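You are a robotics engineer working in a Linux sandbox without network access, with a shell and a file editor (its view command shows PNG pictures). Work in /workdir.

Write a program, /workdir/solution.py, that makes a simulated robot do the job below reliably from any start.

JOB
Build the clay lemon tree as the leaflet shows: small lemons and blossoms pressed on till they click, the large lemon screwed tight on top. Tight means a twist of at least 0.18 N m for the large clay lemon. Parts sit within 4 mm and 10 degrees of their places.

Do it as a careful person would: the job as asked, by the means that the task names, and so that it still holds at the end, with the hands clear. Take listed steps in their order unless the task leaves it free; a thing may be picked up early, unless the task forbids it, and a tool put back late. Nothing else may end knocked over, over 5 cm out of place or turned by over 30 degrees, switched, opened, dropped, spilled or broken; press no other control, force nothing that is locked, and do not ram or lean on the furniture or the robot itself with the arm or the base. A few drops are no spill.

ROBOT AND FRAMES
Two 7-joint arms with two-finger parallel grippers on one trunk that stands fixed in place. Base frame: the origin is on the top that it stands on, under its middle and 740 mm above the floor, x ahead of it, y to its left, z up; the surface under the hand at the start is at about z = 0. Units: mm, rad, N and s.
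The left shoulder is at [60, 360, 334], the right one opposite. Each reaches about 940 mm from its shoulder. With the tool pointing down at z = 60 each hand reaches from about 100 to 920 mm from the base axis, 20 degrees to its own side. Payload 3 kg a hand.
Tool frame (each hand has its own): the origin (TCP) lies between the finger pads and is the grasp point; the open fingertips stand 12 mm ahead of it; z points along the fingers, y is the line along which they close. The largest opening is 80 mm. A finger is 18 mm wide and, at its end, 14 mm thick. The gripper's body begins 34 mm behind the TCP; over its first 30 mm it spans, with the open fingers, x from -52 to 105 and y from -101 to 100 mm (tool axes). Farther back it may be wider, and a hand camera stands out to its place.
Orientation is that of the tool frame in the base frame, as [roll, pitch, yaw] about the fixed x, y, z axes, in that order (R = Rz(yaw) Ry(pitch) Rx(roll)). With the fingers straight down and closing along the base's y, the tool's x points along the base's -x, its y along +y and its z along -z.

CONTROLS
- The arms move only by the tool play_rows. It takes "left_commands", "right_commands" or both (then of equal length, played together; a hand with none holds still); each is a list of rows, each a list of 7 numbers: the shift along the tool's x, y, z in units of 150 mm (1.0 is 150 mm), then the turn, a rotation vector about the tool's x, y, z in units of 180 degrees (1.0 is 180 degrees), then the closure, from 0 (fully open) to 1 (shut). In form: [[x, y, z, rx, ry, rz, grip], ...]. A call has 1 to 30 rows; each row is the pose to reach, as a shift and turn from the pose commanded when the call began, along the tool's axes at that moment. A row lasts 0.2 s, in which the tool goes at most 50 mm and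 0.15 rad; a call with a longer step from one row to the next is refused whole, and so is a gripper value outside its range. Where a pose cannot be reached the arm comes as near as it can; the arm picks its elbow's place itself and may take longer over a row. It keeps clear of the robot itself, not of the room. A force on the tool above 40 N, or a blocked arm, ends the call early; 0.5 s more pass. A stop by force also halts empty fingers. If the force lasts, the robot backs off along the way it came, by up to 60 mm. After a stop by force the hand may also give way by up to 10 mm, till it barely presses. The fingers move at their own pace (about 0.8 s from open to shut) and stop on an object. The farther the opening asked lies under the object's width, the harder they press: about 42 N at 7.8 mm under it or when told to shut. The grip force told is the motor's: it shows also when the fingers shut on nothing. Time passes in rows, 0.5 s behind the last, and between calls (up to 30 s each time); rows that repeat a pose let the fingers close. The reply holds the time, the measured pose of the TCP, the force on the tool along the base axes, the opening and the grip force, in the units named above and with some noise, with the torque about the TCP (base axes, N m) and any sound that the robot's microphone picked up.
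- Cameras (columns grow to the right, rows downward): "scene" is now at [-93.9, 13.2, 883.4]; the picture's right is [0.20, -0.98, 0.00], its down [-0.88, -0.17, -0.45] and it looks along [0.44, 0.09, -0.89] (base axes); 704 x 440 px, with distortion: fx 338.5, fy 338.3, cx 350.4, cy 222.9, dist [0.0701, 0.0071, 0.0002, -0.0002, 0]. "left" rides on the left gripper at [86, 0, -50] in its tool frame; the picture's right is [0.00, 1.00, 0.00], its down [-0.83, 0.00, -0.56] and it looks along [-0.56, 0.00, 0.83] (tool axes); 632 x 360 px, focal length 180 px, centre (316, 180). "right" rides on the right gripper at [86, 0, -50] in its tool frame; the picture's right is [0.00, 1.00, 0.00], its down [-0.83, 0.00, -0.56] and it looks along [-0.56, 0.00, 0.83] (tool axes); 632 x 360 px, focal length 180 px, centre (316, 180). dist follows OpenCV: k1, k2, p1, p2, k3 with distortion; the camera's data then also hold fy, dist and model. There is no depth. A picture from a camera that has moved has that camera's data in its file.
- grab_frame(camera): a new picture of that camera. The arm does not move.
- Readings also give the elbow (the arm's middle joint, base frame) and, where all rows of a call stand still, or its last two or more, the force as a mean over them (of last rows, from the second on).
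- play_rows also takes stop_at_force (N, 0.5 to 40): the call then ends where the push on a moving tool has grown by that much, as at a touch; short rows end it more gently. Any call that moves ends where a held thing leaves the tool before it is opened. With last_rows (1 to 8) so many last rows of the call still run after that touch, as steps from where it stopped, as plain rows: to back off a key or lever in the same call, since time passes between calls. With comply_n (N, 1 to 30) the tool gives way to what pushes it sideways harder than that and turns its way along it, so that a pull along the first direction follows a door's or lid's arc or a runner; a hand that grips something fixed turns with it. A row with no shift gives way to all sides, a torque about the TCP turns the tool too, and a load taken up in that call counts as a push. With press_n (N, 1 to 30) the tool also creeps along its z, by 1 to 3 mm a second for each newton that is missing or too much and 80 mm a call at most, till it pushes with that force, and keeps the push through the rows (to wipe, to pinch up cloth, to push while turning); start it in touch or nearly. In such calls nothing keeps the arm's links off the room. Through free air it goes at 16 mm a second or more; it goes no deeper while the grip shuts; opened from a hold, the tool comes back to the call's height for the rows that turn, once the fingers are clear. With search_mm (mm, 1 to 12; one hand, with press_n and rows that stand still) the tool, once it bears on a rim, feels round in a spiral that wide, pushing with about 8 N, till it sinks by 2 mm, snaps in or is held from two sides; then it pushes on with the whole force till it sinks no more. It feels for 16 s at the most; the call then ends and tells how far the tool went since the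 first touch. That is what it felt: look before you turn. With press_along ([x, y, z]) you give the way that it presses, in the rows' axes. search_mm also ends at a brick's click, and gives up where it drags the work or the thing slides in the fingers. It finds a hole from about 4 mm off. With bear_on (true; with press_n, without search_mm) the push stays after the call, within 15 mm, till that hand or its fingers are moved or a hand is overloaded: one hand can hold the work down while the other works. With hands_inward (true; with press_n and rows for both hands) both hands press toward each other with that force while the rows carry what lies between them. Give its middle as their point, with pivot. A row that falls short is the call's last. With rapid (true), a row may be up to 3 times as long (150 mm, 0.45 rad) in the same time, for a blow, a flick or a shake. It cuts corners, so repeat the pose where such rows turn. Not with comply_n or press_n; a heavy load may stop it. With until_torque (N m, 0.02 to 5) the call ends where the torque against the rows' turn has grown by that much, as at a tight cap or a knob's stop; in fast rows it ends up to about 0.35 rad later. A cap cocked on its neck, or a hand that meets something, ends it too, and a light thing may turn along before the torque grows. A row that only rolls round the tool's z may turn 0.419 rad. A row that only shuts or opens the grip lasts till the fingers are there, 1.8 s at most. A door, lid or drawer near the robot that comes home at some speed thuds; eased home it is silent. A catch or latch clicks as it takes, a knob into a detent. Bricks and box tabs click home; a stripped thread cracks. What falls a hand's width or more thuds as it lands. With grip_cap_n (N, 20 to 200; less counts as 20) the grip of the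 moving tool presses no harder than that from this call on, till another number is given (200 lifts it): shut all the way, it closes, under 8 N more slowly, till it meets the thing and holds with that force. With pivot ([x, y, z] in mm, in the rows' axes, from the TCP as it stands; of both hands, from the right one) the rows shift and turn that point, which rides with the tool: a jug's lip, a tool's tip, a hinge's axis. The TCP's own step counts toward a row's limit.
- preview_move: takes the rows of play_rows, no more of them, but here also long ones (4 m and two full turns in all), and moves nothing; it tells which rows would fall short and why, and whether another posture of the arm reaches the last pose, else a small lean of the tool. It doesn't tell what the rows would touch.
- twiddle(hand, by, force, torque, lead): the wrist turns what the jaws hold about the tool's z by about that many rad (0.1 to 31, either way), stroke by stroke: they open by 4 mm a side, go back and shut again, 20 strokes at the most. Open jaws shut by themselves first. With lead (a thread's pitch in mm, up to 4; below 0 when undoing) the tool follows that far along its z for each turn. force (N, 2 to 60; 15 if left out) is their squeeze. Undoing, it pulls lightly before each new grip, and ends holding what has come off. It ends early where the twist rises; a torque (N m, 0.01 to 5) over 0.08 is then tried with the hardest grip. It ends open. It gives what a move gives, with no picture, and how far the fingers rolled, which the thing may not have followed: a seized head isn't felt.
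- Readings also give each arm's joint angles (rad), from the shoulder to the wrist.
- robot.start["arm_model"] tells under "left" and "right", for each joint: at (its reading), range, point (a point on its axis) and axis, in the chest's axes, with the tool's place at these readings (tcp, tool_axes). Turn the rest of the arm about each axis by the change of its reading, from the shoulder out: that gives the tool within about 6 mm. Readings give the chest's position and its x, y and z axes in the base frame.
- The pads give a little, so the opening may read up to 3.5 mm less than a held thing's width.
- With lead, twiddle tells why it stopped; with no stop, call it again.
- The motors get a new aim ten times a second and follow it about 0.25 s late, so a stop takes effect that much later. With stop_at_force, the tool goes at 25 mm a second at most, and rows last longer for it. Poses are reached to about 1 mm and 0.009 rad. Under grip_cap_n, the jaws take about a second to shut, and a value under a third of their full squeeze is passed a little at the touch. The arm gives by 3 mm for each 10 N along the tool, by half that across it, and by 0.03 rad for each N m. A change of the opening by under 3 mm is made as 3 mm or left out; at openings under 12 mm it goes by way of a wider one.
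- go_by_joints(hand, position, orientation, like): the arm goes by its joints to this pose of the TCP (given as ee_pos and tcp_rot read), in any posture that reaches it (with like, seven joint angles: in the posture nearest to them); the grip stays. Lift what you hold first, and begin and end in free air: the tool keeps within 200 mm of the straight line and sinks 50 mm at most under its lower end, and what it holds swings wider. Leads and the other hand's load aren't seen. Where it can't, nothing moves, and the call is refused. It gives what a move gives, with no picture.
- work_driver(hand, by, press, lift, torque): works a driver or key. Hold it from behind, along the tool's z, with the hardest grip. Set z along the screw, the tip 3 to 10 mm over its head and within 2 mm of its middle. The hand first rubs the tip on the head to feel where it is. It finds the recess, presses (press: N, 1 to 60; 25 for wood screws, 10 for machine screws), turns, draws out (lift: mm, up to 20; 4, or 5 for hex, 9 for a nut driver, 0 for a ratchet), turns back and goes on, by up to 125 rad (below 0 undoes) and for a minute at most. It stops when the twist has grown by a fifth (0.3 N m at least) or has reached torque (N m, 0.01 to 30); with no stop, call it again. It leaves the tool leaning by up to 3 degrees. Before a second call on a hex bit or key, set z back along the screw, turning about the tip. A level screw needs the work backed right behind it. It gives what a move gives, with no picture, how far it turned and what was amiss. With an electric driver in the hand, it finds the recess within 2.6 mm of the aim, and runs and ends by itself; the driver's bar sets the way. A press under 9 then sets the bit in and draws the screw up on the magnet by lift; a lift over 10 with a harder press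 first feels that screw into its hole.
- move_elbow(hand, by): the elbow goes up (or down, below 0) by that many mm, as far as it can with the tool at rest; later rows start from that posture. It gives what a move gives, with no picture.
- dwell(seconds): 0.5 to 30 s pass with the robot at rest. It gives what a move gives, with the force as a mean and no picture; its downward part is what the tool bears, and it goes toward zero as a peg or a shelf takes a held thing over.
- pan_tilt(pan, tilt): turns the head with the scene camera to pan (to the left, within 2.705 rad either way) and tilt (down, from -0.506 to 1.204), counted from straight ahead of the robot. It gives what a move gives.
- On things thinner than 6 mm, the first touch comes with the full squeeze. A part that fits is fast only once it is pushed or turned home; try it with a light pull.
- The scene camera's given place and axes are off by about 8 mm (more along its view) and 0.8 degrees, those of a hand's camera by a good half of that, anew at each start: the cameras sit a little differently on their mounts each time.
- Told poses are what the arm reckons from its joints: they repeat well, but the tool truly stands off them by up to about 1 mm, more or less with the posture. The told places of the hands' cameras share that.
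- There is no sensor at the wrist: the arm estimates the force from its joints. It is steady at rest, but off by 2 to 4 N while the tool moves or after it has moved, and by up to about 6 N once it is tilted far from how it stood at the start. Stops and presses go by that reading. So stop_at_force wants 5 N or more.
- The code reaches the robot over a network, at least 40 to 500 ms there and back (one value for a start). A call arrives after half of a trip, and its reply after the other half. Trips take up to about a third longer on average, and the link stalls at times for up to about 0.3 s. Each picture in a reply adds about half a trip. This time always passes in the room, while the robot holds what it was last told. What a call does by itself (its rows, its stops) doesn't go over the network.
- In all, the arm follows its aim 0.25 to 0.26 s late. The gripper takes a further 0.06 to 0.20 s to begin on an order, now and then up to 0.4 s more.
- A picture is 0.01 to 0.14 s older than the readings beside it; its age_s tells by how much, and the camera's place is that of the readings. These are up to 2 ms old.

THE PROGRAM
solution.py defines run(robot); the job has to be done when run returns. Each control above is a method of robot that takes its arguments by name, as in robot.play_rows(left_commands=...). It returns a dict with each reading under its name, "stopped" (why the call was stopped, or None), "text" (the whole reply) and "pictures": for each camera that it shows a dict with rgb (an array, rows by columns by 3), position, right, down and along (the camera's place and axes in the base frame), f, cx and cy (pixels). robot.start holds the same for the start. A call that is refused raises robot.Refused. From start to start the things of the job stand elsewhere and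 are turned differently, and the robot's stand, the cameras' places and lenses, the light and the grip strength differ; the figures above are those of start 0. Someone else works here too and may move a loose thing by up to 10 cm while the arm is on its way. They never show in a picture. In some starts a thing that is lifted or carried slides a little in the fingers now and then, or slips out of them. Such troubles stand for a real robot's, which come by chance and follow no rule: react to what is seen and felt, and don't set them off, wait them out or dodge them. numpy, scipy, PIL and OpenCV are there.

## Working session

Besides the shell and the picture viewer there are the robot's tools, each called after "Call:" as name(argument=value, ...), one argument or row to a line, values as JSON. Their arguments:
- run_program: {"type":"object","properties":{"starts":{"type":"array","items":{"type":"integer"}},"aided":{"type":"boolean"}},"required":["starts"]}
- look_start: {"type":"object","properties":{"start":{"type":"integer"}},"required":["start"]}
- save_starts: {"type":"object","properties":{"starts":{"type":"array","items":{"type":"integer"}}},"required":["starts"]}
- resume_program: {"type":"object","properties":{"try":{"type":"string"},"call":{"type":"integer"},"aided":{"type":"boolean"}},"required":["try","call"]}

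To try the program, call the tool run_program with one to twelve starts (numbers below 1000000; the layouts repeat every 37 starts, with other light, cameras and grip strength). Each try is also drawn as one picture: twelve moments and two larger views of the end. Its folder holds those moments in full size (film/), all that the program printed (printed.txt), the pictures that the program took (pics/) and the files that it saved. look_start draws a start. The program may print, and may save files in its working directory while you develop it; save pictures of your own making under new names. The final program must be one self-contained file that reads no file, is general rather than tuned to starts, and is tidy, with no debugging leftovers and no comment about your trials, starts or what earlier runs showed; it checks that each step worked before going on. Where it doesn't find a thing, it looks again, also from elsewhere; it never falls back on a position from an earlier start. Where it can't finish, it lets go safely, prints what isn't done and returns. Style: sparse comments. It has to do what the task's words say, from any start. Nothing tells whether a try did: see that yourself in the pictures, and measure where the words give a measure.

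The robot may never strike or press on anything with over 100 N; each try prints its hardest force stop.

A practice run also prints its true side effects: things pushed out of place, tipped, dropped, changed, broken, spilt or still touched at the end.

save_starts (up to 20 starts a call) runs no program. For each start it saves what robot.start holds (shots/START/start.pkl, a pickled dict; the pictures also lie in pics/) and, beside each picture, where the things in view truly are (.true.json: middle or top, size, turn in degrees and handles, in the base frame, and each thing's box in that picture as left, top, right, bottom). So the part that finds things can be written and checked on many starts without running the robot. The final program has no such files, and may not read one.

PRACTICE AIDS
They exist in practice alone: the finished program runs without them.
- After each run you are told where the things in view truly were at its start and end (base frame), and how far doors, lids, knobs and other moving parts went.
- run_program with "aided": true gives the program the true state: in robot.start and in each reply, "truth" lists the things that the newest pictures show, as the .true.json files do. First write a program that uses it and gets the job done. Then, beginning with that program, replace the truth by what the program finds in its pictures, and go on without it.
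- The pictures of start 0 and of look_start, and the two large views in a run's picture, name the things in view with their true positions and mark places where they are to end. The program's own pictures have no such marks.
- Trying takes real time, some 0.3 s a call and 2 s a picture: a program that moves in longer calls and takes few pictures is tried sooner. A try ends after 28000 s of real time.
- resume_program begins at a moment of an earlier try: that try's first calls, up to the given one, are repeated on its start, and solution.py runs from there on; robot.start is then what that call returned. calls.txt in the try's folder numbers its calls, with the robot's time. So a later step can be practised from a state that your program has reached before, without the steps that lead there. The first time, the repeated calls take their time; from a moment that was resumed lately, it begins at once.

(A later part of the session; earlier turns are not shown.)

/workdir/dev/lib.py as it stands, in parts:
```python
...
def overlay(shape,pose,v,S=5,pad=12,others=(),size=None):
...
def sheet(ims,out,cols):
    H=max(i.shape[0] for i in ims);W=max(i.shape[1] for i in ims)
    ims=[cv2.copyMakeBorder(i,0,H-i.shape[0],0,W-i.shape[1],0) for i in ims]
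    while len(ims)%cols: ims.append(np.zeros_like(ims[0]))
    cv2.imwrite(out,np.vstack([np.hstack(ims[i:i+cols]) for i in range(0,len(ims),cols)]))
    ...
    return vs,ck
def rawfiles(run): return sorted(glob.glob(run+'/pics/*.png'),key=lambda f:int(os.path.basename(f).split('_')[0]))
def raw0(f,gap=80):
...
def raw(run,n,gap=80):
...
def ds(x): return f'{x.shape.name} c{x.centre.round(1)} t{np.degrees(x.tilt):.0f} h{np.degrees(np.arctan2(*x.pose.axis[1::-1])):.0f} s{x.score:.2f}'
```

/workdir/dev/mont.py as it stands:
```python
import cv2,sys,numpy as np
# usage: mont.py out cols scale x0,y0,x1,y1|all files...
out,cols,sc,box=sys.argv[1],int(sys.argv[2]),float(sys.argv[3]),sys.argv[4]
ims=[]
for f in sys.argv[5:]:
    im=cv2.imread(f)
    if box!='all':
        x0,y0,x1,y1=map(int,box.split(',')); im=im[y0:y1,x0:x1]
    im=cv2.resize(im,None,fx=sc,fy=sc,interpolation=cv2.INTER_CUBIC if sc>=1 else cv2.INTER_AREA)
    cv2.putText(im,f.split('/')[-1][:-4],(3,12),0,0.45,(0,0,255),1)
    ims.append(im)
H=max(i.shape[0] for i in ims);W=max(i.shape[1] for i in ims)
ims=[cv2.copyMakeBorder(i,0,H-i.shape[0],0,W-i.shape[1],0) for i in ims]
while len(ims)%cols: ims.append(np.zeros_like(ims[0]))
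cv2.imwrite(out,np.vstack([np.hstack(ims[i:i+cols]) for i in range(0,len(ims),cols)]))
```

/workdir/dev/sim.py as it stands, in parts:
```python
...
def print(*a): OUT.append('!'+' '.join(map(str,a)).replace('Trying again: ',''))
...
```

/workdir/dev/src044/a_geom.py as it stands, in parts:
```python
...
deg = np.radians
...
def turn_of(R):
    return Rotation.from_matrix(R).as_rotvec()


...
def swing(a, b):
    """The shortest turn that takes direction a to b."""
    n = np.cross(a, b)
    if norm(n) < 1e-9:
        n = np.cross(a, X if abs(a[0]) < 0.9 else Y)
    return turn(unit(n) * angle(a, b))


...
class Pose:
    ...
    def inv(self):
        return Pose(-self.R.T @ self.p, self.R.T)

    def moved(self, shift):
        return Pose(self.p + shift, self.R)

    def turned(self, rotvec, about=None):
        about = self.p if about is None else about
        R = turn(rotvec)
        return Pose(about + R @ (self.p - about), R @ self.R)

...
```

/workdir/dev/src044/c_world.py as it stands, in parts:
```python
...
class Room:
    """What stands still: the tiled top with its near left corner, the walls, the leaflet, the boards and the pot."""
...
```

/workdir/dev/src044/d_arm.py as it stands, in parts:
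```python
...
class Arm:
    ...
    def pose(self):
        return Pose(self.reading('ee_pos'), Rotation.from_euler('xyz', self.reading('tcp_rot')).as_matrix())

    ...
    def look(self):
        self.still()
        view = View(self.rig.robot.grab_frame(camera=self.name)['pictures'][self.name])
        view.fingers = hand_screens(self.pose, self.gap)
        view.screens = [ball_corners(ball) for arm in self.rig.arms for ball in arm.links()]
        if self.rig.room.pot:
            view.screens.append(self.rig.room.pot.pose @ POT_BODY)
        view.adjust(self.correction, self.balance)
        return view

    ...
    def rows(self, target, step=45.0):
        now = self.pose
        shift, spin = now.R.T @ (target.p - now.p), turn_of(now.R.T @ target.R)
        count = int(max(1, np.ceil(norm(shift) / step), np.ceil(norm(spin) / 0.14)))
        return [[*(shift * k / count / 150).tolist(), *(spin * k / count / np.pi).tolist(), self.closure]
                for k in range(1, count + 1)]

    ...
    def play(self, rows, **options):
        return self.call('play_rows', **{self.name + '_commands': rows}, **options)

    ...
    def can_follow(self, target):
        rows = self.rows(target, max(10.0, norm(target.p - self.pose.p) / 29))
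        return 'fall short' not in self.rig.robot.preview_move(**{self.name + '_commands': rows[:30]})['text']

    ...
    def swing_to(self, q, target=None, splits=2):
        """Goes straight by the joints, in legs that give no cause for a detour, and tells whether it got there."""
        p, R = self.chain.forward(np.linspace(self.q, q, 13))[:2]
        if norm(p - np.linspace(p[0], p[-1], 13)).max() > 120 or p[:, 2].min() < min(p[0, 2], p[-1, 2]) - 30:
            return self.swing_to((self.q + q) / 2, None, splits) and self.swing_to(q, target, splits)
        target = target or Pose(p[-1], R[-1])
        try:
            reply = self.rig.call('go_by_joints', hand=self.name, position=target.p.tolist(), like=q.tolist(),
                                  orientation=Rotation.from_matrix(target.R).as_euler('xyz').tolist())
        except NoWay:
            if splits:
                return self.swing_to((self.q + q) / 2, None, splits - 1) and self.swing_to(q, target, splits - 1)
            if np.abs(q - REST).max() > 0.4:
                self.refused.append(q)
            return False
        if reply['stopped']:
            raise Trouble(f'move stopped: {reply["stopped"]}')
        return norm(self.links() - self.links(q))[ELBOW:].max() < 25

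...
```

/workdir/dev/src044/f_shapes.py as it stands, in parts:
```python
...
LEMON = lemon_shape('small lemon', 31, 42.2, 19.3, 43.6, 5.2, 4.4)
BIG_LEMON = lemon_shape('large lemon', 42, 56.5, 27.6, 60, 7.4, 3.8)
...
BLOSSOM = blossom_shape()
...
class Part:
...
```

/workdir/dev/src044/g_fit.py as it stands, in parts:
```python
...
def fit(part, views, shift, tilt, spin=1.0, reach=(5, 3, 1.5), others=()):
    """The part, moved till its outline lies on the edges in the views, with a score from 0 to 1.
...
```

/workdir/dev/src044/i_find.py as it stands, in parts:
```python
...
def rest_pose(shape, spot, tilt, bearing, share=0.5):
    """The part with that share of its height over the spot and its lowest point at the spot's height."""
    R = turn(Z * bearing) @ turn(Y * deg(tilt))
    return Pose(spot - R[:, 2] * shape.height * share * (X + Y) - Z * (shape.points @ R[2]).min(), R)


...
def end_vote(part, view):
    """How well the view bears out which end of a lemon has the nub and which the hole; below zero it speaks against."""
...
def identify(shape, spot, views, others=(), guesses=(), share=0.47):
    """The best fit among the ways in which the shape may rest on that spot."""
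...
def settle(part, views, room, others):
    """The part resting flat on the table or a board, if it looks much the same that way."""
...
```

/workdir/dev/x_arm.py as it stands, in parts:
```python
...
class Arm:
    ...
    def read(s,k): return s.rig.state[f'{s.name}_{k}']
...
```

View /tmp/m.png

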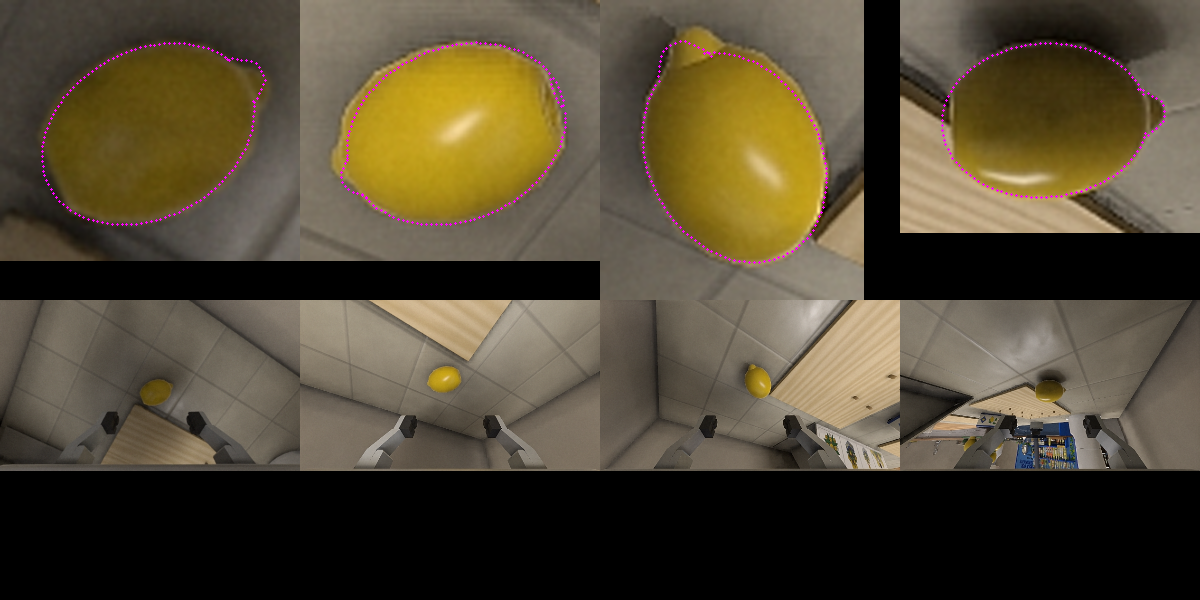

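```bash
cd /workdir; cat > /tmp/t.py <<'EOF'
exec(open('/workdir/dev/lib.py').read())
run='runs/044_start188'
vs=[raw(run,n) for n in (713,720,723,727)]
room=Room()
A=sum(np.eye(3)-np.outer(v.told.axis,v.told.axis) for v in vs); b=sum((np.eye(3)-np.outer(v.told.axis,v.told.axis))@v.told.p for v in vs)
c=np.linalg.solve(A,b); print(c)
pv=raw(run,734,56)
for k in (2,3,4):
    for h in (0,90,180,270):
        g=rest_pose(BIG_LEMON,c*(X+Y),90,deg(h),0.46)
        p=identify(BIG_LEMON,g@(Z*30)*(X+Y),vs[:k],[],[g]); s=settle(p,vs[:k],room,[]); print(k,h,ds(p),np.round([end_vote(p,v) for v in vs[:k]],2),ds(s)[12:],'pick %.2f'%end_vote(s,pv))
g=Part(BIG_LEMON,rest_pose(BIG_LEMON,np.array([453,-380,0.]),88,deg(32),.46)); s=fit(g,[pv],0.4,0.02,0.05,(3,2,1.5)); print(ds(s),end_vote(s,pv),np.round([end_vote(g,v) for v in vs],2))
EOF
python3 /tmp/t.py
```

```text
[ 466.11663509 -388.05789003   21.70826211]
2 0 large lemon c[ 452.4 -379.6   19.9] t104 h-135 s0.49 [0.49 0.7 ] c[ 452.4 -379.6   21.5] t104 h-135 s0.49 pick 1.00
2 90 large lemon c[ 455.1 -380.1   18.2] t64 h79 s0.30 [0.   0.93] c[ 455.1 -380.1   22.5] t64 h79 s0.30 pick 1.00
2 180 large lemon c[ 452.4 -380.1   20.5] t98 h-129 s0.60 [0.99 0.91] c[ 452.4 -380.1   21. ] t98 h-129 s0.60 pick 1.00
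2 270 large lemon c[ 452.7 -379.4   20.8] t76 h59 s0.50 [-0.21 -0.29] c[ 452.6 -379.6   21. ] t85 h52 s0.55 pick -1.00
3 0 large lemon c[ 452.4 -379.3   21. ] t82 h-139 s0.48 [0.   0.09 0.4 ] c[ 452.6 -379.    21.1] t85 h-135 s0.48 pick -0.42
3 90 large lemon c[ 452.3 -379.1   21.3] t89 h-136 s0.53 [0.   0.61 0.19] c[ 452.6 -379.1   21.1] t85 h-135 s0.50 pick -0.35
3 180 large lemon c[ 452.2 -379.6   21.2] t98 h-129 s0.65 [0.95 0.97 0.04] c[ 452.2 -379.6   21.2] t98 h-129 s0.65 pick 1.00
3 270 large lemon c[ 452.7 -379.5   20.3] t80 h-141 s0.44 [0.   0.09 0.42] c[ 452.7 -378.9   21.1] t85 h-135 s0.49 pick -0.35
4 0 large lemon c[ 452.2 -379.5   21.7] t98 h-129 s0.66 [0.94 0.94 0.26 0.43] c[ 452.2 -379.5   21.7] t98 h-129 s0.66 pick 1.00
4 90 large lemon c[ 452.1 -379.5   21.7] t98 h-129 s0.67 [0.94 0.92 0.22 0.46] c[ 452.1 -379.5   21.7] t98 h-129 s0.67 pick 1.00
4 180 large lemon c[ 452.1 -379.4   21.7] t98 h-129 s0.66 [0.95 0.92 0.24 0.45] c[ 452.1 -379.4   21.7] t98 h-129 s0.66 pick 1.00
4 270 large lemon c[ 455.8 -380.5   23.9] t100 h87 s0.30 [ 0.12  0.    1.   -0.48] c[ 455.8 -380.5   23.9] t100 h87 s0.30 pick 0.47
large lemon c[ 452.9 -379.8   21.3] t88 h32 s0.23 0.13383245468139648 [ 0.    0.    0.06 -0.19]
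```

```bash
cd /workdir; cat > dev/seq.py <<'EOF'
# seq.py RUN t0 t1 : calls of an untraced run with picture numbers
import sys,glob,os
run=sys.argv[1]; t0,t1=map(float,sys.argv[2:4])
fs=sorted(glob.glob(run+'/pics/*.png'),key=lambda f:int(os.path.basename(f).split('_')[0]))[3:]
k=0; out=[]; last=0
for l in open(run+'/calls.txt'):
    w=l.split(); n,t,c=int(w[0]),float(w[1]),w[3]
    s={'play_rows':'p%.0f'%(t-last),'go_by_joints':'g','preview_move':'?'}.get(c,c); last=t
    if c=='grab_frame': s=f'[{os.path.basename(fs[k])[:-4].replace("_left","L").replace("_right","R")}@{n},{t:.0f}s]'; k+=1
    if t0<t<t1: out.append(s+('!'+' '.join(w[4:])[:30] if w[4:] else ''))
print(' '.join(out))
EOF
python3 dev/seq.py runs/044_start188 1900 2350 | sed 's/ g//g' | fold -w 4000; echo; python3 dev/seq.py runs/044_start304 480 1050 | sed 's/ g//g'
```

```text
g p1 [1177L@1111,1911s] p1 [1180L@1114,1916s] p1 p1 [1185R@1119,1923s] p1 [1188R@1122,1926s] p1 [1191R@1125,1931s] p1 [1194R@1128,1937s] p1 [1201R@1135,1949s] p4 p1 [1206R@1139,1958s] p1 [1209R@1142,1960s] p1 [1212R@1145,1964s] p1 [1215R@1148,1969s] p2 p1 [1220L@1153,1978s] p1 [1223L@1156,1981s] p1 [1227L@1160,1988s] p1 [1234L@1167,1999s] p3 p1 [1238L@1171,2005s] p1 [1241L@1174,2008s] p1 [1245L@1178,2015s] p2 p1 [1255R@1188,2032s] p1 [1260R@1193,2042s] p1 [1265R@1198,2051s] p2 p1 [1270R@1202,2057s] p1 [1273R@1205,2060s] p1 [1276R@1208,2065s] p1 [1284R@1216,2080s] p1 p1 [1289L@1221,2088s] p1 [1296L@1228,2101s] p1 [1300L@1232,2110s] p1 [1303L@1235,2114s] p1 [1307L@1239,2120s] p1 [1310L@1242,2125s] p1 [1313L@1245,2127s] p1 [1316L@1248,2132s] p1 [1319L@1251,2135s] p1 [1322L@1254,2140s] p1 [1325L@1257,2142s] p1 [1328L@1260,2148s] p2 ? p3 p2 ? p3 p2 ? p3 p2 p1 p1 [1346L@1277,2171s] p1 [1349L@1280,2174s] p1 [1353L@1284,2183s] p1 [1361L@1292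,2196s] p1 [1364L@1295,2201s] p2 p1 [1369R@1300,2209s] p1 [1372R@1303,2211s] p1 [1375R@1306,2216s] p1 [1378R@1309,2223s] p1 [1385R@1316,2235s] p4 ? p3 p2 ? p3 p2 ? p3 p2 p1 p1 [1404R@1335,2264s] p1 [1407R@1338,2267s] p1 [1410R@1341,2272s] p1 [1413R@1344,2279s] p1 [1421R@1351,2290s] p1 p1 [1426L@1356,2298s] p1 [1429L@1359,2301s] p1 [1433L@1363,2310s] p1 [1441L@1371,2322s] p1 [1444L@1374,2327s] p4 ? p3 twiddle p2 p2 ?

g ? p1 [289R@251,486s] p3 p2 p3 ? p1 [300R@261,507s] p3 p1 p2 p2 p2 p2 p2 p1 p1 [310R@271,524s] p3 p1 [319L@279,541s] p1 [323L@283,549s] p2 ? p1 [329L@289,557s] p3 p2 p3 ? p1 [338L@297,572s] p3 p1 p2 p2 p17 p1 p1 p2 ? p1 [351L@309,603s] p2 p2 p2 p2 p2 p2 p2 p1 p1 p2 ? p1 [365L@323,626s] p3 p2 p2 p2 p2 p2 p2 p1 p2 p2 p1 [380L@337,656s] p1 [388L@344,670s] p1 [398L@354,686s] p1 [401L@357,691s] p1 p1 [406R@362,699s] p1 [410R@365,702s] p1 [413R@368,707s] p1 [416R@371,714s] p1 [423R@378,727s] p1 [430L@384,752s] p1 [433L@387,759s] p3 ? p1 [438L@392,765s] p3 p2 p3 ? p1 [445L@399,777s] ? p1 [451L@404,783s] p3 p2 p2 p3 p1 p1 p1 [459L@412,796s] p4 p1 [464L@417,804s] p1 [468L@421,811s] p3 ? p1 [474L@427,819s] p3 p2 p3 ? p1 [483L@435,832s] p3 p2 p2 p3 p1 p1 p1 [491L@443,845s] p4 p1 [497L@449,856s] p1 [501L@453,862s] p4 ? p1 [506L@458,868s] p3 p2 p3 ? p1 [515L@466,883s] p3 p2 p2 p2 p2 p1 p1 [523L@474,896s] p3 p1 [529L@480,908s] p1 [534L@485,916s] p2 p1 [539L@489,921s] p1 [546L@496,935s] p1 [554L@504,948s] p1 [557L@507,953s] p2 p1 [562R@512,962s] p1 [565R@515,966s] p1 [569R@518,971s] p1 [572R@521,978s] p1 [579R@528,991s] p13 p1 [583R@532,1008s] p1 [586R@535,1011s] p1 [589R@538,1016s] p1 [593R@541,1022s] p2 p1 [598L@546,1031s] p1 [604L@552,1043s] p1 [607L@555,1049s]
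```

```bash
cd /workdir; python3 dev/seq.py runs/044_start304 250 480 | sed 's/ g//g'; P=runs/044_start304/pics; python3 dev/mont.py /tmp/m.png 3 1.6 176,130,456,350 $P/319_left.png $P/323_left.png $P/329_left.png $P/338_left.png $P/351_left.png $P/365_left.png $P/380_left.png $P/430_left.png $P/438_left.png $P/445_left.png $P/451_left.png $P/459_left.png
```

```text
p2 p1 [138L@112,259s] p1 [145R@118,270s] p2 ? p1 [150R@123,275s] p3 p2 p3 ? p1 [159R@131,289s] p2 p1 p2 p2 p1 p2 p1 [168R@139,301s] p3 p1 [174R@144,312s] p1 [180L@150,323s] p3 ? p1 [187L@156,331s] p3 p2 p3 ? p1 [195L@164,345s] p3 p2 p2 p2 p2 p1 p1 [204L@172,358s] p3 p2 [210L@177,367s] p1 [213L@180,372s] p3 ? p1 [218L@185,378s] p3 p1 p3 ? p1 [226L@192,389s] p3 p2 p2 p2 p2 p2 p1 p1 [235L@201,404s] p4 p1 [240L@205,411s] p1 [244L@209,419s] p4 ? p1 [249L@214,425s] p3 p1 p3 ? p1 [259L@223,440s] p3 p2 p2 p2 p2 p2 p1 p1 [269L@232,455s] p3 p1 [274L@237,463s] p1 [278L@241,469s] p4
```

View /tmp/m.png

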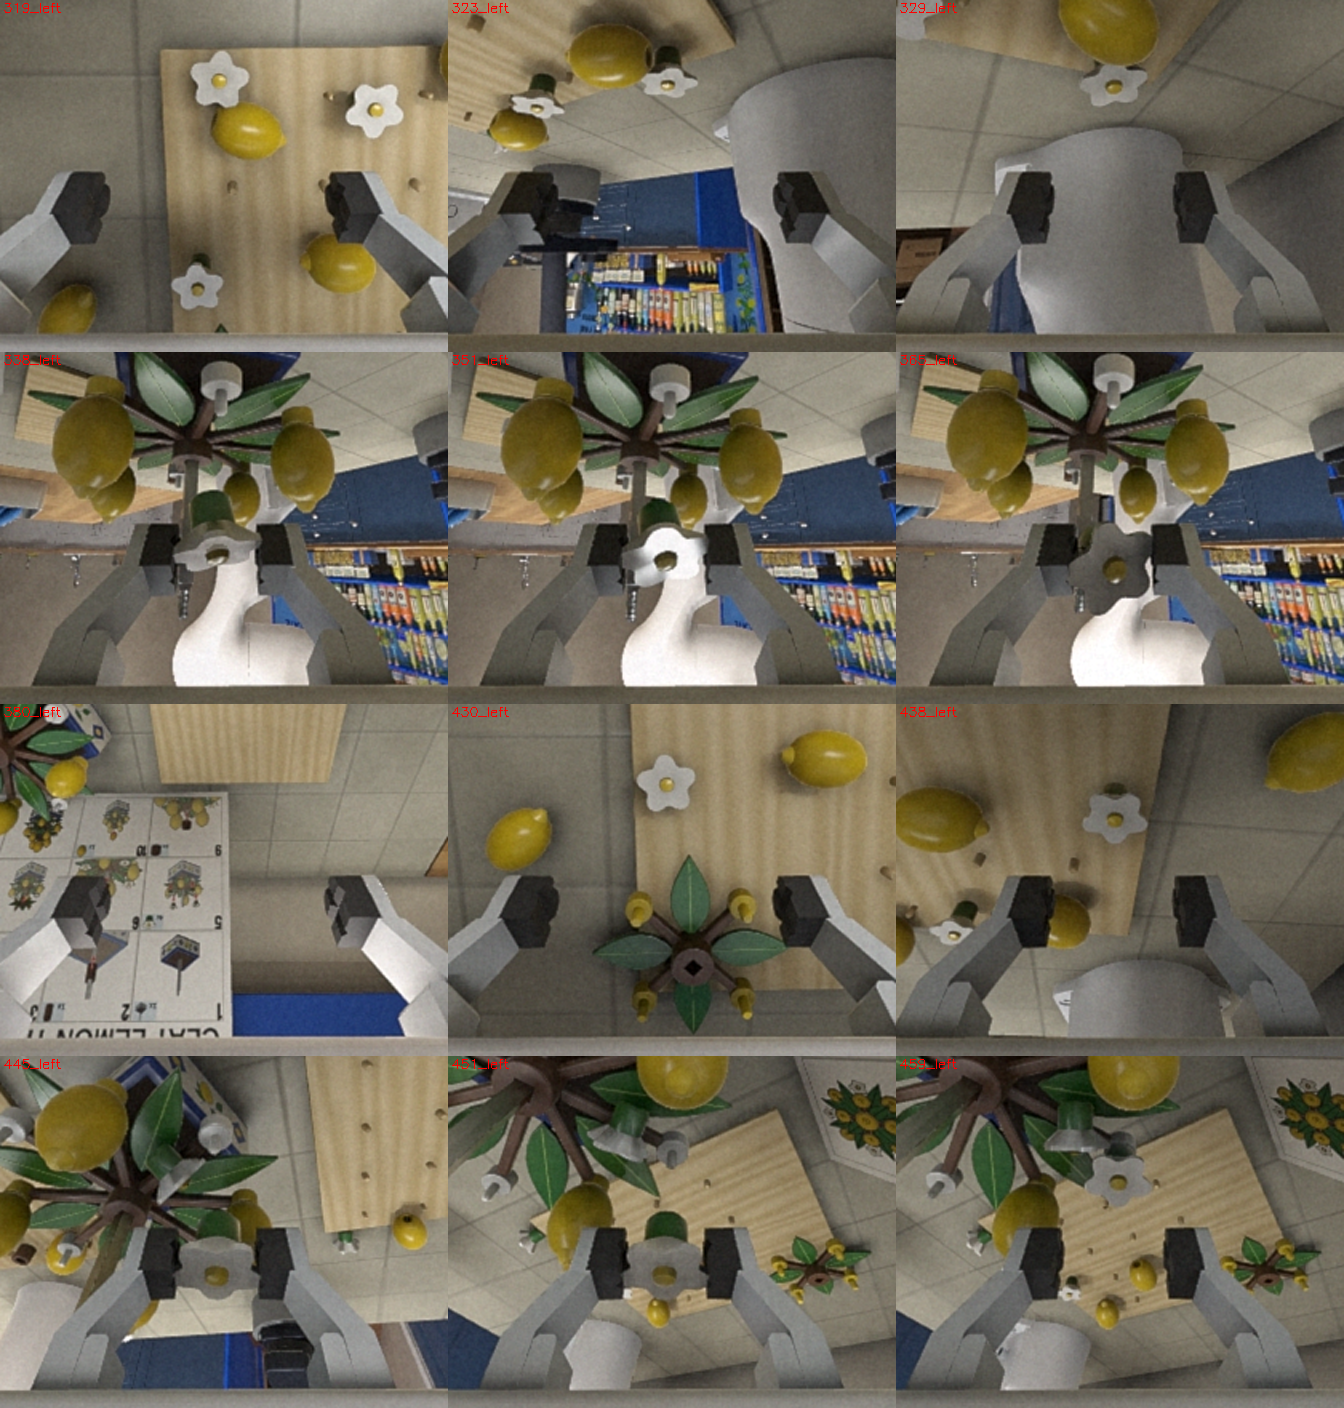

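```bash
cd /workdir; cat dev/presses.py | head -30; cat > /tmp/st.py <<'EOF'
import re,glob,numpy as np,collections
sc=collections.defaultdict(list); rows=[]
for f in sorted(glob.glob('/workdir/runs/03[5-9]_*/log.txt')+glob.glob('/workdir/runs/04[0-2]_*/log.txt')):
    L=open(f).read().split('\n'); lean=None; cur=None
    for i,l in enumerate(L):
        m=re.search(r'fit pick v(\d+) ([a-z ]+)\(.*? t(\d+) .* s([\d.]+)',l)
        if m: sc[m.group(2)].append(float(m.group(4))); picklean=lean; tilt=int(m.group(3))
        m=re.search(r'approach opt.* lean(-?\d+)',l)
        if m: lean=int(m.group(1))
        if '> press_on' in l: cur=dict(run=f.split('/')[-2],lean=picklean,tilt=tilt,n=0,search=0,holds=[],name=None,fail=False); rows.append(cur)
        if cur:
            if '> line_up' in l: cur['n']+=1
            if 'search_mm' in l: cur['search']+=1
            m=re.search(r'fit check_hold v(\d+) ([a-z ]+)\(.* s([\d.]+)',l)
            if m: cur['holds'].append((int(m.group(1)),float(m.group(3)))); cur['name']=m.group(2)
            if '! press_on' in l: cur['fail']=l.split('press_on')[1][:50]
            if '> confirm' in l or '! press_on' in l: cur=None
for k,v in sc.items(): print(k,len(v),np.percentile(v,[0,1,3,10,50]).round(2))
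for name in('blossom','small lemon'):
    R=[r for r in rows if r['name']==name]; print(name,len(R))
    for lean in sorted({r['lean'] for r in R}):
        G=[r for r in R if r['lean']==lean]; print('  lean',lean,len(G),'search',sum(r['search']>0 for r in G),'retry',sum(r['n']>1 for r in G),'hold score',np.percentile([r['holds'][0][1] for r in G],[0,10,50]).round(2))
    for r in R:
        if r['n']>1 or r['fail']: print('   ',r)
EOF
python3 /tmp/st.py
```

```text
import re,sys,numpy as np
for run in sys.argv[1:]:
    on=None
    for l in open(run+'/log.txt'):
        if '> add' in l: name=l.split('add')[1].strip()
        if '> press_on' in l or '> slide_on' in l: on=[]
        if on is None: continue
        m=re.search(r'approach opt\[\w+ c[\d.]+ \(([-\d ]+)\).*lean(-?\d+)',l)
        if m: tgt=np.array(m[1].split(),float); on.append(f'|L{m[2]}')
        m=re.search(r'\. play_rows \w (\{.*\}) \(([-\d. ]+)\) F \(([-\d ]+)\)(.*)',l)
        if m and ("'stop_at_force': 10" not in m[1] or 'touch' in l):
            d=np.array(m[2].split(),float)-tgt; o=eval(m[1]); on.append(('S' if 'search_mm' in o else f"p{o['press_n']}" if 'press_n' in o else 'T' if 'touch' in l else 'free')+f':{np.hypot(*d[:2]):.0f},{d[2]:.0f}'+('*' if 'snap' in l else ''))
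        if '> confirm' in l or '! add' in l:
            if not any(a in name for a in('trunk','branch')) or len(on)>2: print(run[5:8],run.split('start')[1],name.replace('small lemon','sl'),*on,'FAIL' if '!' in l else '')
            on=None
long trunk piece 123 [0.35 0.37 0.43 0.47 0.59]
large branch 62 [0.6  0.61 0.63 0.63 0.7 ]
small lemon 525 [0.25 0.4  0.47 0.55 0.71]
blossom 286 [0.   0.18 0.3  0.39 0.51]
small branch 57 [0.46 0.48 0.53 0.61 0.73]
short trunk piece 65 [0.25 0.42 0.52 0.59 0.74]
large lemon 87 [0.21 0.35 0.41 0.5  0.63]
blossom 239
  lean -75 2 search 0 retry 0 hold score [0.4  0.4  0.43]
  lean -60 5 search 1 retry 0 hold score [0.33 0.34 0.38]
  lean -45 7 search 0 retry 0 hold score [0.26 0.28 0.32]
  lean -30 11 search 0 retry 0 hold score [0.26 0.39 0.54]
  lean -15 17 search 0 retry 0 hold score [0.38 0.41 0.49]
  lean 0 149 search 4 retry 0 hold score [0.19 0.31 0.47]
  lean 15 22 search 0 retry 0 hold score [0.3  0.35 0.45]
  lean 30 4 search 0 retry 0 hold score [0.5  0.51 0.54]
  lean 45 17 search 0 retry 0 hold score [0.36 0.37 0.46]
  lean 60 1 search 0 retry 0 hold score [0.51 0.51 0.51]
  lean 75 1 search 0 retry 0 hold score [0.6 0.6 0.6]
  lean 90 3 search 1 retry 0 hold score [0.28 0.32 0.5 ]
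small lemon 449
  lean -90 6 search 0 retry 0 hold score [0.33 0.34 0.37]
  lean -75 23 search 2 retry 0 hold score [0.23 0.29 0.37]
  lean -60 40 search 4 retry 0 hold score [0.18 0.24 0.33]
  lean -45 46 search 3 retry 1 hold score [0.18 0.24 0.33]
  lean -30 24 search 0 retry 0 hold score [0.3  0.35 0.4 ]
  lean -15 6 search 0 retry 0 hold score [0.28 0.29 0.38]
  lean 0 201 search 3 retry 0 hold score [0.24 0.31 0.43]
  lean 15 25 search 0 retry 0 hold score [0.34 0.37 0.45]
  lean 30 2 search 0 retry 0 hold score [0.43 0.44 0.48]
  lean 45 1 search 0 retry 0 hold score [0.68 0.68 0.68]
  lean 60 21 search 0 retry 0 hold score [0.41 0.43 0.55]
  lean 75 41 search 1 retry 2 hold score [0.4  0.44 0.54]
  lean 90 13 search 2 retry 0 hold score [0.33 0.38 0.44]
    {'run': '037_start78', 'lean': -75, 'tilt': 85, 'n': 1, 'search': 0, 'holds': [(84, 0.32)], 'name': 'small lemon', 'fail': " Trouble('the tree has been moved')"}
    {'run': '040_start49', 'lean': 75, 'tilt': 99, 'n': 2, 'search': 0, 'holds': [(124, 0.54), (125, 0.61)], 'name': 'small lemon', 'fail': False}
    {'run': '041_start54', 'lean': -45, 'tilt': 85, 'n': 2, 'search': 1, 'holds': [(104, 0.38), (105, 0.33)], 'name': 'small lemon', 'fail': False}
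    {'run': '042_start50', 'lean': 75, 'tilt': 85, 'n': 2, 'search': 1, 'holds': [(107, 0.46), (108, 0.54)], 'name': 'small lemon', 'fail': False}
```

```bash
cd /workdir; cat > /tmp/t.py <<'EOF'
exec(open('/workdir/dev/lib.py').read())
run='runs/044_start304'
vs=[raw(run,n) for n in (319,323)]
lem=identify(LEMON,np.array([228,-277,9.]),vs); print(ds(lem))
p=identify(BLOSSOM,np.array([198,-294,9.]),vs,[lem]); print(ds(p),np.degrees(p.pose.yaw))
p=fit(replace(p,pose=Pose(p.centre*(X+Y)+Z*9,swing(p.pose.axis,Z)@p.pose.R)),vs,(3,3,.15),(.002,.002),.2,(3,2,1.5),[lem]); print(ds(p),np.degrees(p.pose.yaw))
v=raw(run,329,44); s=fit(p,[v],0.4,0.02,0.05,(3,2,1.5),[lem]); print(ds(s),'tool',v.tool.p.round(1),v.tool.R.round(2).T)
tool=v.tool.moved(-50*Z+(s.centre-p.centre)*(X+Y)); pose=tool.inv()@s.pose; a=(pose@BLOSSOM.points)[:,1]; pose=pose.moved(-Y*(a.min()+a.max())/2)
print('in hand',pose.p.round(1),pose.R.round(2).T,np.ptp(a), 'centre',(pose@(Z*19.4)).round(1))
ims=[overlay(BLOSSOM,p.pose,w,size=300,others=[lem]) for w in vs+[v]]; im2=[]; im3=[]
for n in (338,351,365):
    w=raw(run,n,27); h=Part(BLOSSOM,w.tool@pose)
    k=fit(h,[w],0.2,.01,.01,(2,1.5)); a=fit(h,[w],3.0,0.01,0.03,(7,4,2.5,1.5))
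    fs=[fit(replace(h,pose=h.pose.turned(w.tool.R[:,1]*t,h.centre)),[w],1.5,0.3,0.3,(7,5,4,2.5,1.5,1.5)) for t in (0,.3,-.3,.6,-.6)]; f=max(fs,key=lambda p:p.score)
    print(n,'kept %.2f slid %.2f free %.2f'%(k.score,a.score,f.score),(w.tool.R.T@(a.centre-h.centre)).round(1),'free c',(w.tool.R.T@(f.centre-h.centre)).round(1),'mouth',(w.tool.R.T@(f.pose.p-h.pose.p)).round(1),'rot',np.degrees(w.tool.R.T@turn_of(f.pose.R@h.pose.R.T)).round())
    im2.append(overlay(BLOSSOM,h.pose,w,size=300)); im3.append(overlay(BLOSSOM,f.pose,w,size=300))
sheet(ims+im2+im3,'/tmp/m.png',3)
EOF
python3 /tmp/t.py
```

```text
small lemon c[ 226.3 -279.3   24.3] t100 h71 s0.73
blossom c[ 196.7 -294.8   31. ] t13 h172 s0.49 65.21249284076865
blossom c[ 196.9 -294.1   28.4] t0 h177 s0.41 65.25976703222706
blossom c[ 197.  -294.3   28.5] t0 h177 s0.58 tool [ 194.  -286.6   84.4] [[ 0.88  0.41 -0.26]
 [ 0.46 -0.88  0.16]
 [-0.16 -0.26 -0.95]]
in hand [ 6.  -3.1 25.6] [[ 0.74 -0.6  -0.3 ]
 [-0.62 -0.78  0.04]
 [-0.26  0.16 -0.95]] 29.196931209755697 centre [ 1.  -0.   7.1]
338 kept 0.31 slid 0.38 free 0.39 [ 0.4 -0.3 -1.3] free c [-3.2  0.6 -3. ] mouth [ 1.7  0.3 -5.1] rot [ 4. 15.  6.]
351 kept 0.02 slid 0.25 free 0.35 [-4.9 -0.5 -1.1] free c [-1.1  0.1 -3.9] mouth [-4.3 -0.7 -3.5] rot [  3. -10.   1.]
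365 kept 0.04 slid 0.12 free 0.24 [-0.2  2.2 -0.4] free c [1.  2.4 1.3] mouth [ 4.4 -6.3 -4.3] rot [ 19.  25. -26.]
```

View /tmp/m.png

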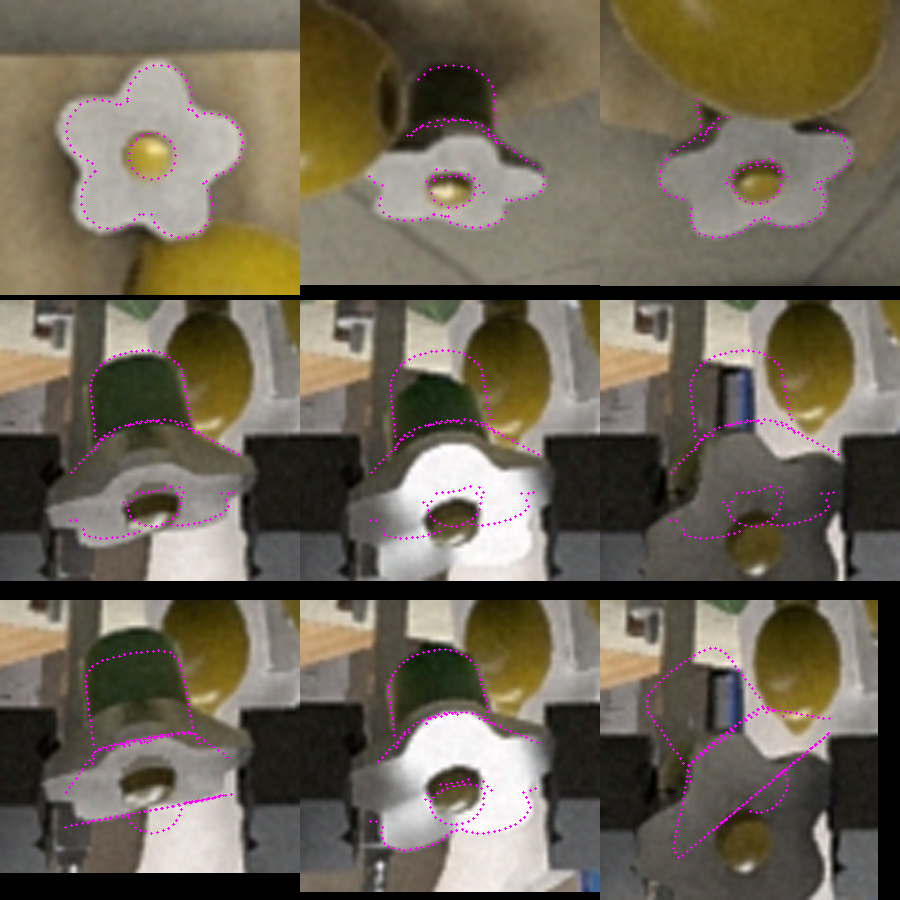

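```bash
cd /workdir; python3 dev/seq.py runs/044_start188 1350 1900 | sed 's/ g//g; s/ p1 \[/[/g; s/@[0-9]*,/ /g'; cat > /tmp/st.py <<'EOF'
import re,glob,collections
n=collections.Counter()
for f in sorted(glob.glob('/workdir/runs/03[5-9]_*/log.txt')+glob.glob('/workdir/runs/04[0-2]_*/log.txt')):
    cur=None
    for l in open(f):
        if '> add' in l: name=l.split('add')[1].strip()[:-2]
        if '> slide_on' in l: cur=[0,0]
        if cur:
            if '> line_up' in l: cur[0]+=1
            if 'search_mm' in l: cur[1]+=1
            if '> confirm' in l or '! slide_on' in l: n[name.strip(),*cur]+=1; cur=None
        m=re.search(r'< inspect v\d+ ([a-z ]+)\(.*? t(\d+) .* s([\d.]+) ?(.*)',l)
        if m:
            t=int(m[2]); flat=t in(0,180) or (m[1]=='blossom' and t==68) or ('lemon' in m[1] and 75<t<110) or ('trunk' in m[1] and t==90)
            n['insp',flat]+=1
            if not flat or 'BAD' in l: print(f.split('/')[-2][1:3],f.split('start')[1][:-8],m[1][:11],'t',t,'s',m[3],re.sub(r'err\(.*\) ','',m[4]),end=' | ')
print(); print(sorted(n.items(),key=str))
EOF
python3 /tmp/st.py
```

```text
g[822L 1354s] p5[827L 1362s][830L 1365s][834L 1373s][839L 1380s][843L 1385s][846L 1389s] p2[851R 1397s][854R 1400s][858R 1410s][862R 1420s][865R 1424s][868R 1429s] p2[873R 1435s][877R 1445s][881R 1454s][884R 1458s] p1[889L 1466s][892L 1470s][896L 1476s][899L 1480s][902L 1486s][905L 1490s] p2[909L 1496s][913L 1504s][918L 1513s][921L 1518s][925L 1523s] p1[930R 1531s][933R 1534s][936R 1538s][940R 1544s][943R 1549s] p2[947R 1554s][950R 1557s][953R 1562s][956R 1568s][963R 1580s] p1[969L 1588s][972L 1590s][976L 1600s][980L 1608s][983L 1612s][987L 1617s] p3[991L 1624s][994L 1629s][1000L 1638s] p1[1005R 1646s][1008R 1649s][1011R 1653s] p2[1015R 1660s][1018R 1663s][1021R 1667s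][1025R 1673s] p2[1030L 1681s][1033L 1685s][1037L 1691s][1044L 1702s][1047L 1708s] p2[1051L 1714s][1058L 1719s][1062L 1725s][1065L 1730s][1068L 1734s][1071L 1739s] p1[1076R 1746s][1080R 1753s][1085R 1760s][1091R 1770s][1095R 1775s][1098R 1780s][1101R 1784s][1104R 1789s] p4 ?[1111L 1801s] p3 p2 p3 ?[1118L 1814s] p2 p1 p1 p1 p4 p2 ?[1128L 1828s] p2 p1 p1 p1 p17 p2 p1 p1[1139L 1856s][1142L 1859s][1145L 1864s][1148L 1866s][1151L 1872s][1154L 1874s][1157L 1879s] p1[1161L 1884s][1164L 1886s][1168L 1896s]
35 11 long trunk  t 7 s 0.76 dtilt -7 BAD | 35 11 blossom t 1 s 0.60 dtilt -1 | 35 11 blossom t 3 s 0.61 dtilt -3 | 35 11 blossom t 1 s 0.63 dtilt -1 | 35 11 blossom t 1 s 0.62 dtilt -1 | 35 16 small lemon t 5 s 0.70  | 35 16 small lemon t 5 s 0.73 dtilt -5 | 35 16 small lemon t 2 s 0.71 dtilt -2 | 35 16 small lemon t 5 s 0.71 dtilt -5 | 35 18 blossom t 1 s 0.61 dtilt -1 | 35 18 short trunk t 31 s 0.68 dtilt -0 | 35 18 short trunk t 31 s 0.73 dtilt 0 | 35 19 small lemon t 2 s 0.86 dtilt -2 | 35 20 small lemon t 5 s 0.77 dtilt -5 | 35 20 small lemon t 6 s 0.84 dtilt -6 | 35 20 small lemon t 5 s 0.79  | 35 20 large lemon t 2 s 0.75  | 35 22 blossom t 3 s 0.56 dtilt -3 | 35 22 large lemon t 1 s 0.76  | 35 23 small lemon t 2 s 0.82 dtilt -2 | 35 23 small lemon t 3 s 0.79  | 35 23 small lemon t 2 s 0.80 dtilt -2 | 35 24 long trunk  t 1 s 0.71 dtilt -1 | 35 24 blossom t 3 s 0.59 dtilt -3 | 35 24 long trunk  t 1 s 0.73 dtilt -1 | 35 24 small branc t 8 s 0.72 dtilt -0 | 35 41 long trunk  t 1 s 0.64 dtilt -1 | 35 41 small lemon t 5 s 0.85  | 35 41 blossom t 3 s 0.62 dtilt -3 | 35 41 blossom t 2 s 0.59 dtilt -2 | 35 41 blossom t 180 s 0.59 dtilt 0 BAD | 35 51 blossom t 5 s 0.60 dtilt 0 | 35 51 blossom t 69 s 0.56 dtilt -0 BAD | 35 51 blossom t 70 s 0.57 dtilt -1 BAD | 35 51 blossom t 69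 s 0.58 dtilt -0 BAD | 35 51 blossom t 177 s 0.62 dtilt 3 | 35 51 long trunk  t 7 s 0.55 dtilt -7 BAD | 35 9 blossom t 3 s 0.58 dtilt -3 | 35 9 large lemon t 4 s 0.79  | 36 0 small branc t 9 s 0.69 dtilt -0 | 36 25 small lemon t 85 s 0.77 dtilt -1 BAD | 36 26 small lemon t 85 s 0.63 dtilt 13 BAD | 36 27 small branc t 8 s 0.62 dtilt -0 | 36 33 blossom t 64 s 0.71 dtilt 4 | 36 33 small lemon t 7 s 0.77  | 36 41 blossom t 180 s 0.56 dtilt 0 BAD | 37 36 small lemon t 125 s 0.68  | 37 51 blossom t 6 s 0.61 dtilt -1 | 37 51 blossom t 68 s 0.57 dtilt 1 BAD | 37 51 blossom t 177 s 0.56 dtilt 3 | 37 78 blossom t 180 s 0.57 dtilt 0 BAD | 39 29 blossom t 53 s 0.52 dtilt 17 BAD | 39 29 blossom t 51 s 0.53 dtilt 19 BAD | 39 29 blossom t 51 s 0.52 dtilt 19 BAD | 39 29 blossom t 51 s 0.52 dtilt 19 BAD | 40 103 large lemon t 56 s 0.68  | 40 103 large lemon t 55 s 0.66  | 40 65 small lemon t 5 s 0.79  | 40 69 blossom t 176 s 0.58 dtilt 4 | 40 84 blossom t 180 s 0.56 dtilt 0 BAD | 40 88 small lemon t 7 s 0.68  | 40 88 blossom t 5 s 0.67 dtilt -0 | 40 88 small lemon t 85 s 0.65 dtilt 13 BAD | 41 140 large lemon t 62 s 0.73  | 41 140 large lemon t 62 s 0.73  | 41 55 short trunk t 29 s 0.71 dtilt 2 | 41 55 short trunk t 29 s 0.72 dtilt 2 | 41 72 small lemon t 7 s 0.72 dtilt -7 BAD | 41 89 small lemon t 9 s 0.67  | 41 89 small lemon t 6 s 0.64 dtilt -6 | 41 89 small lemon t 7 s 0.60 dtilt -7 | 41 89 blossom t 178 s 0.40 dtilt -178 BAD | 41 89 blossom t 178 s 0.40 dtilt -178 BAD | 41 89 small lemon t 76 s 0.70 dtilt 8 BAD | 41 89 short trunk t 9 s 0.52 dtilt 19 BAD | 41 89 short trunk t 14 s 0.54 dtilt 14 BAD | 42 139 large lemon t 69 s 0.79  | 42 60 small lemon t 8 s 0.71 dtilt -8 BAD | 42 60 blossom t 0 s 0.47 dtilt -0 BAD | 42 61 small branc t 8 s 0.65 dtilt 0 | 42 61 small branc t 7 s 0.74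 dtilt 1 | 42 61 small branc t 7 s 0.73 dtilt 1 | 42 63 small lemon t 5 s 0.78 dtilt -5 | 42 63 small lemon t 85 s 0.71 dtilt 13 BAD | 42 64 small branc t 8 s 0.74 dtilt -0 | 42 73 small lemon t 126 s 0.75  | 
[(('insp', False), 75), (('insp', True), 1515), (('large branch', 1, 0), 60), (('large branch', 1, 1), 1), (('large lemon', 1, 0), 46), (('large lemon', 1, 1), 7), (('large lemon', 2, 2), 1), (('long trunk piece', 1, 0), 110), (('long trunk piece', 1, 1), 7), (('short trunk piece', 1, 0), 46), (('short trunk piece', 1, 1), 7), (('small branch', 1, 0), 48), (('small branch', 1, 1), 6)]
```

```bash
cd /workdir; P=runs/044_start188/pics; python3 dev/mont.py /tmp/m.png 4 1.25 196,110,436,340 $P/827_left.png $P/834_left.png $P/1104_right.png $P/1111_left.png $P/1118_left.png $P/1128_left.png $P/1139_left.png $P/1142_left.png
```

```text
(no output)
```

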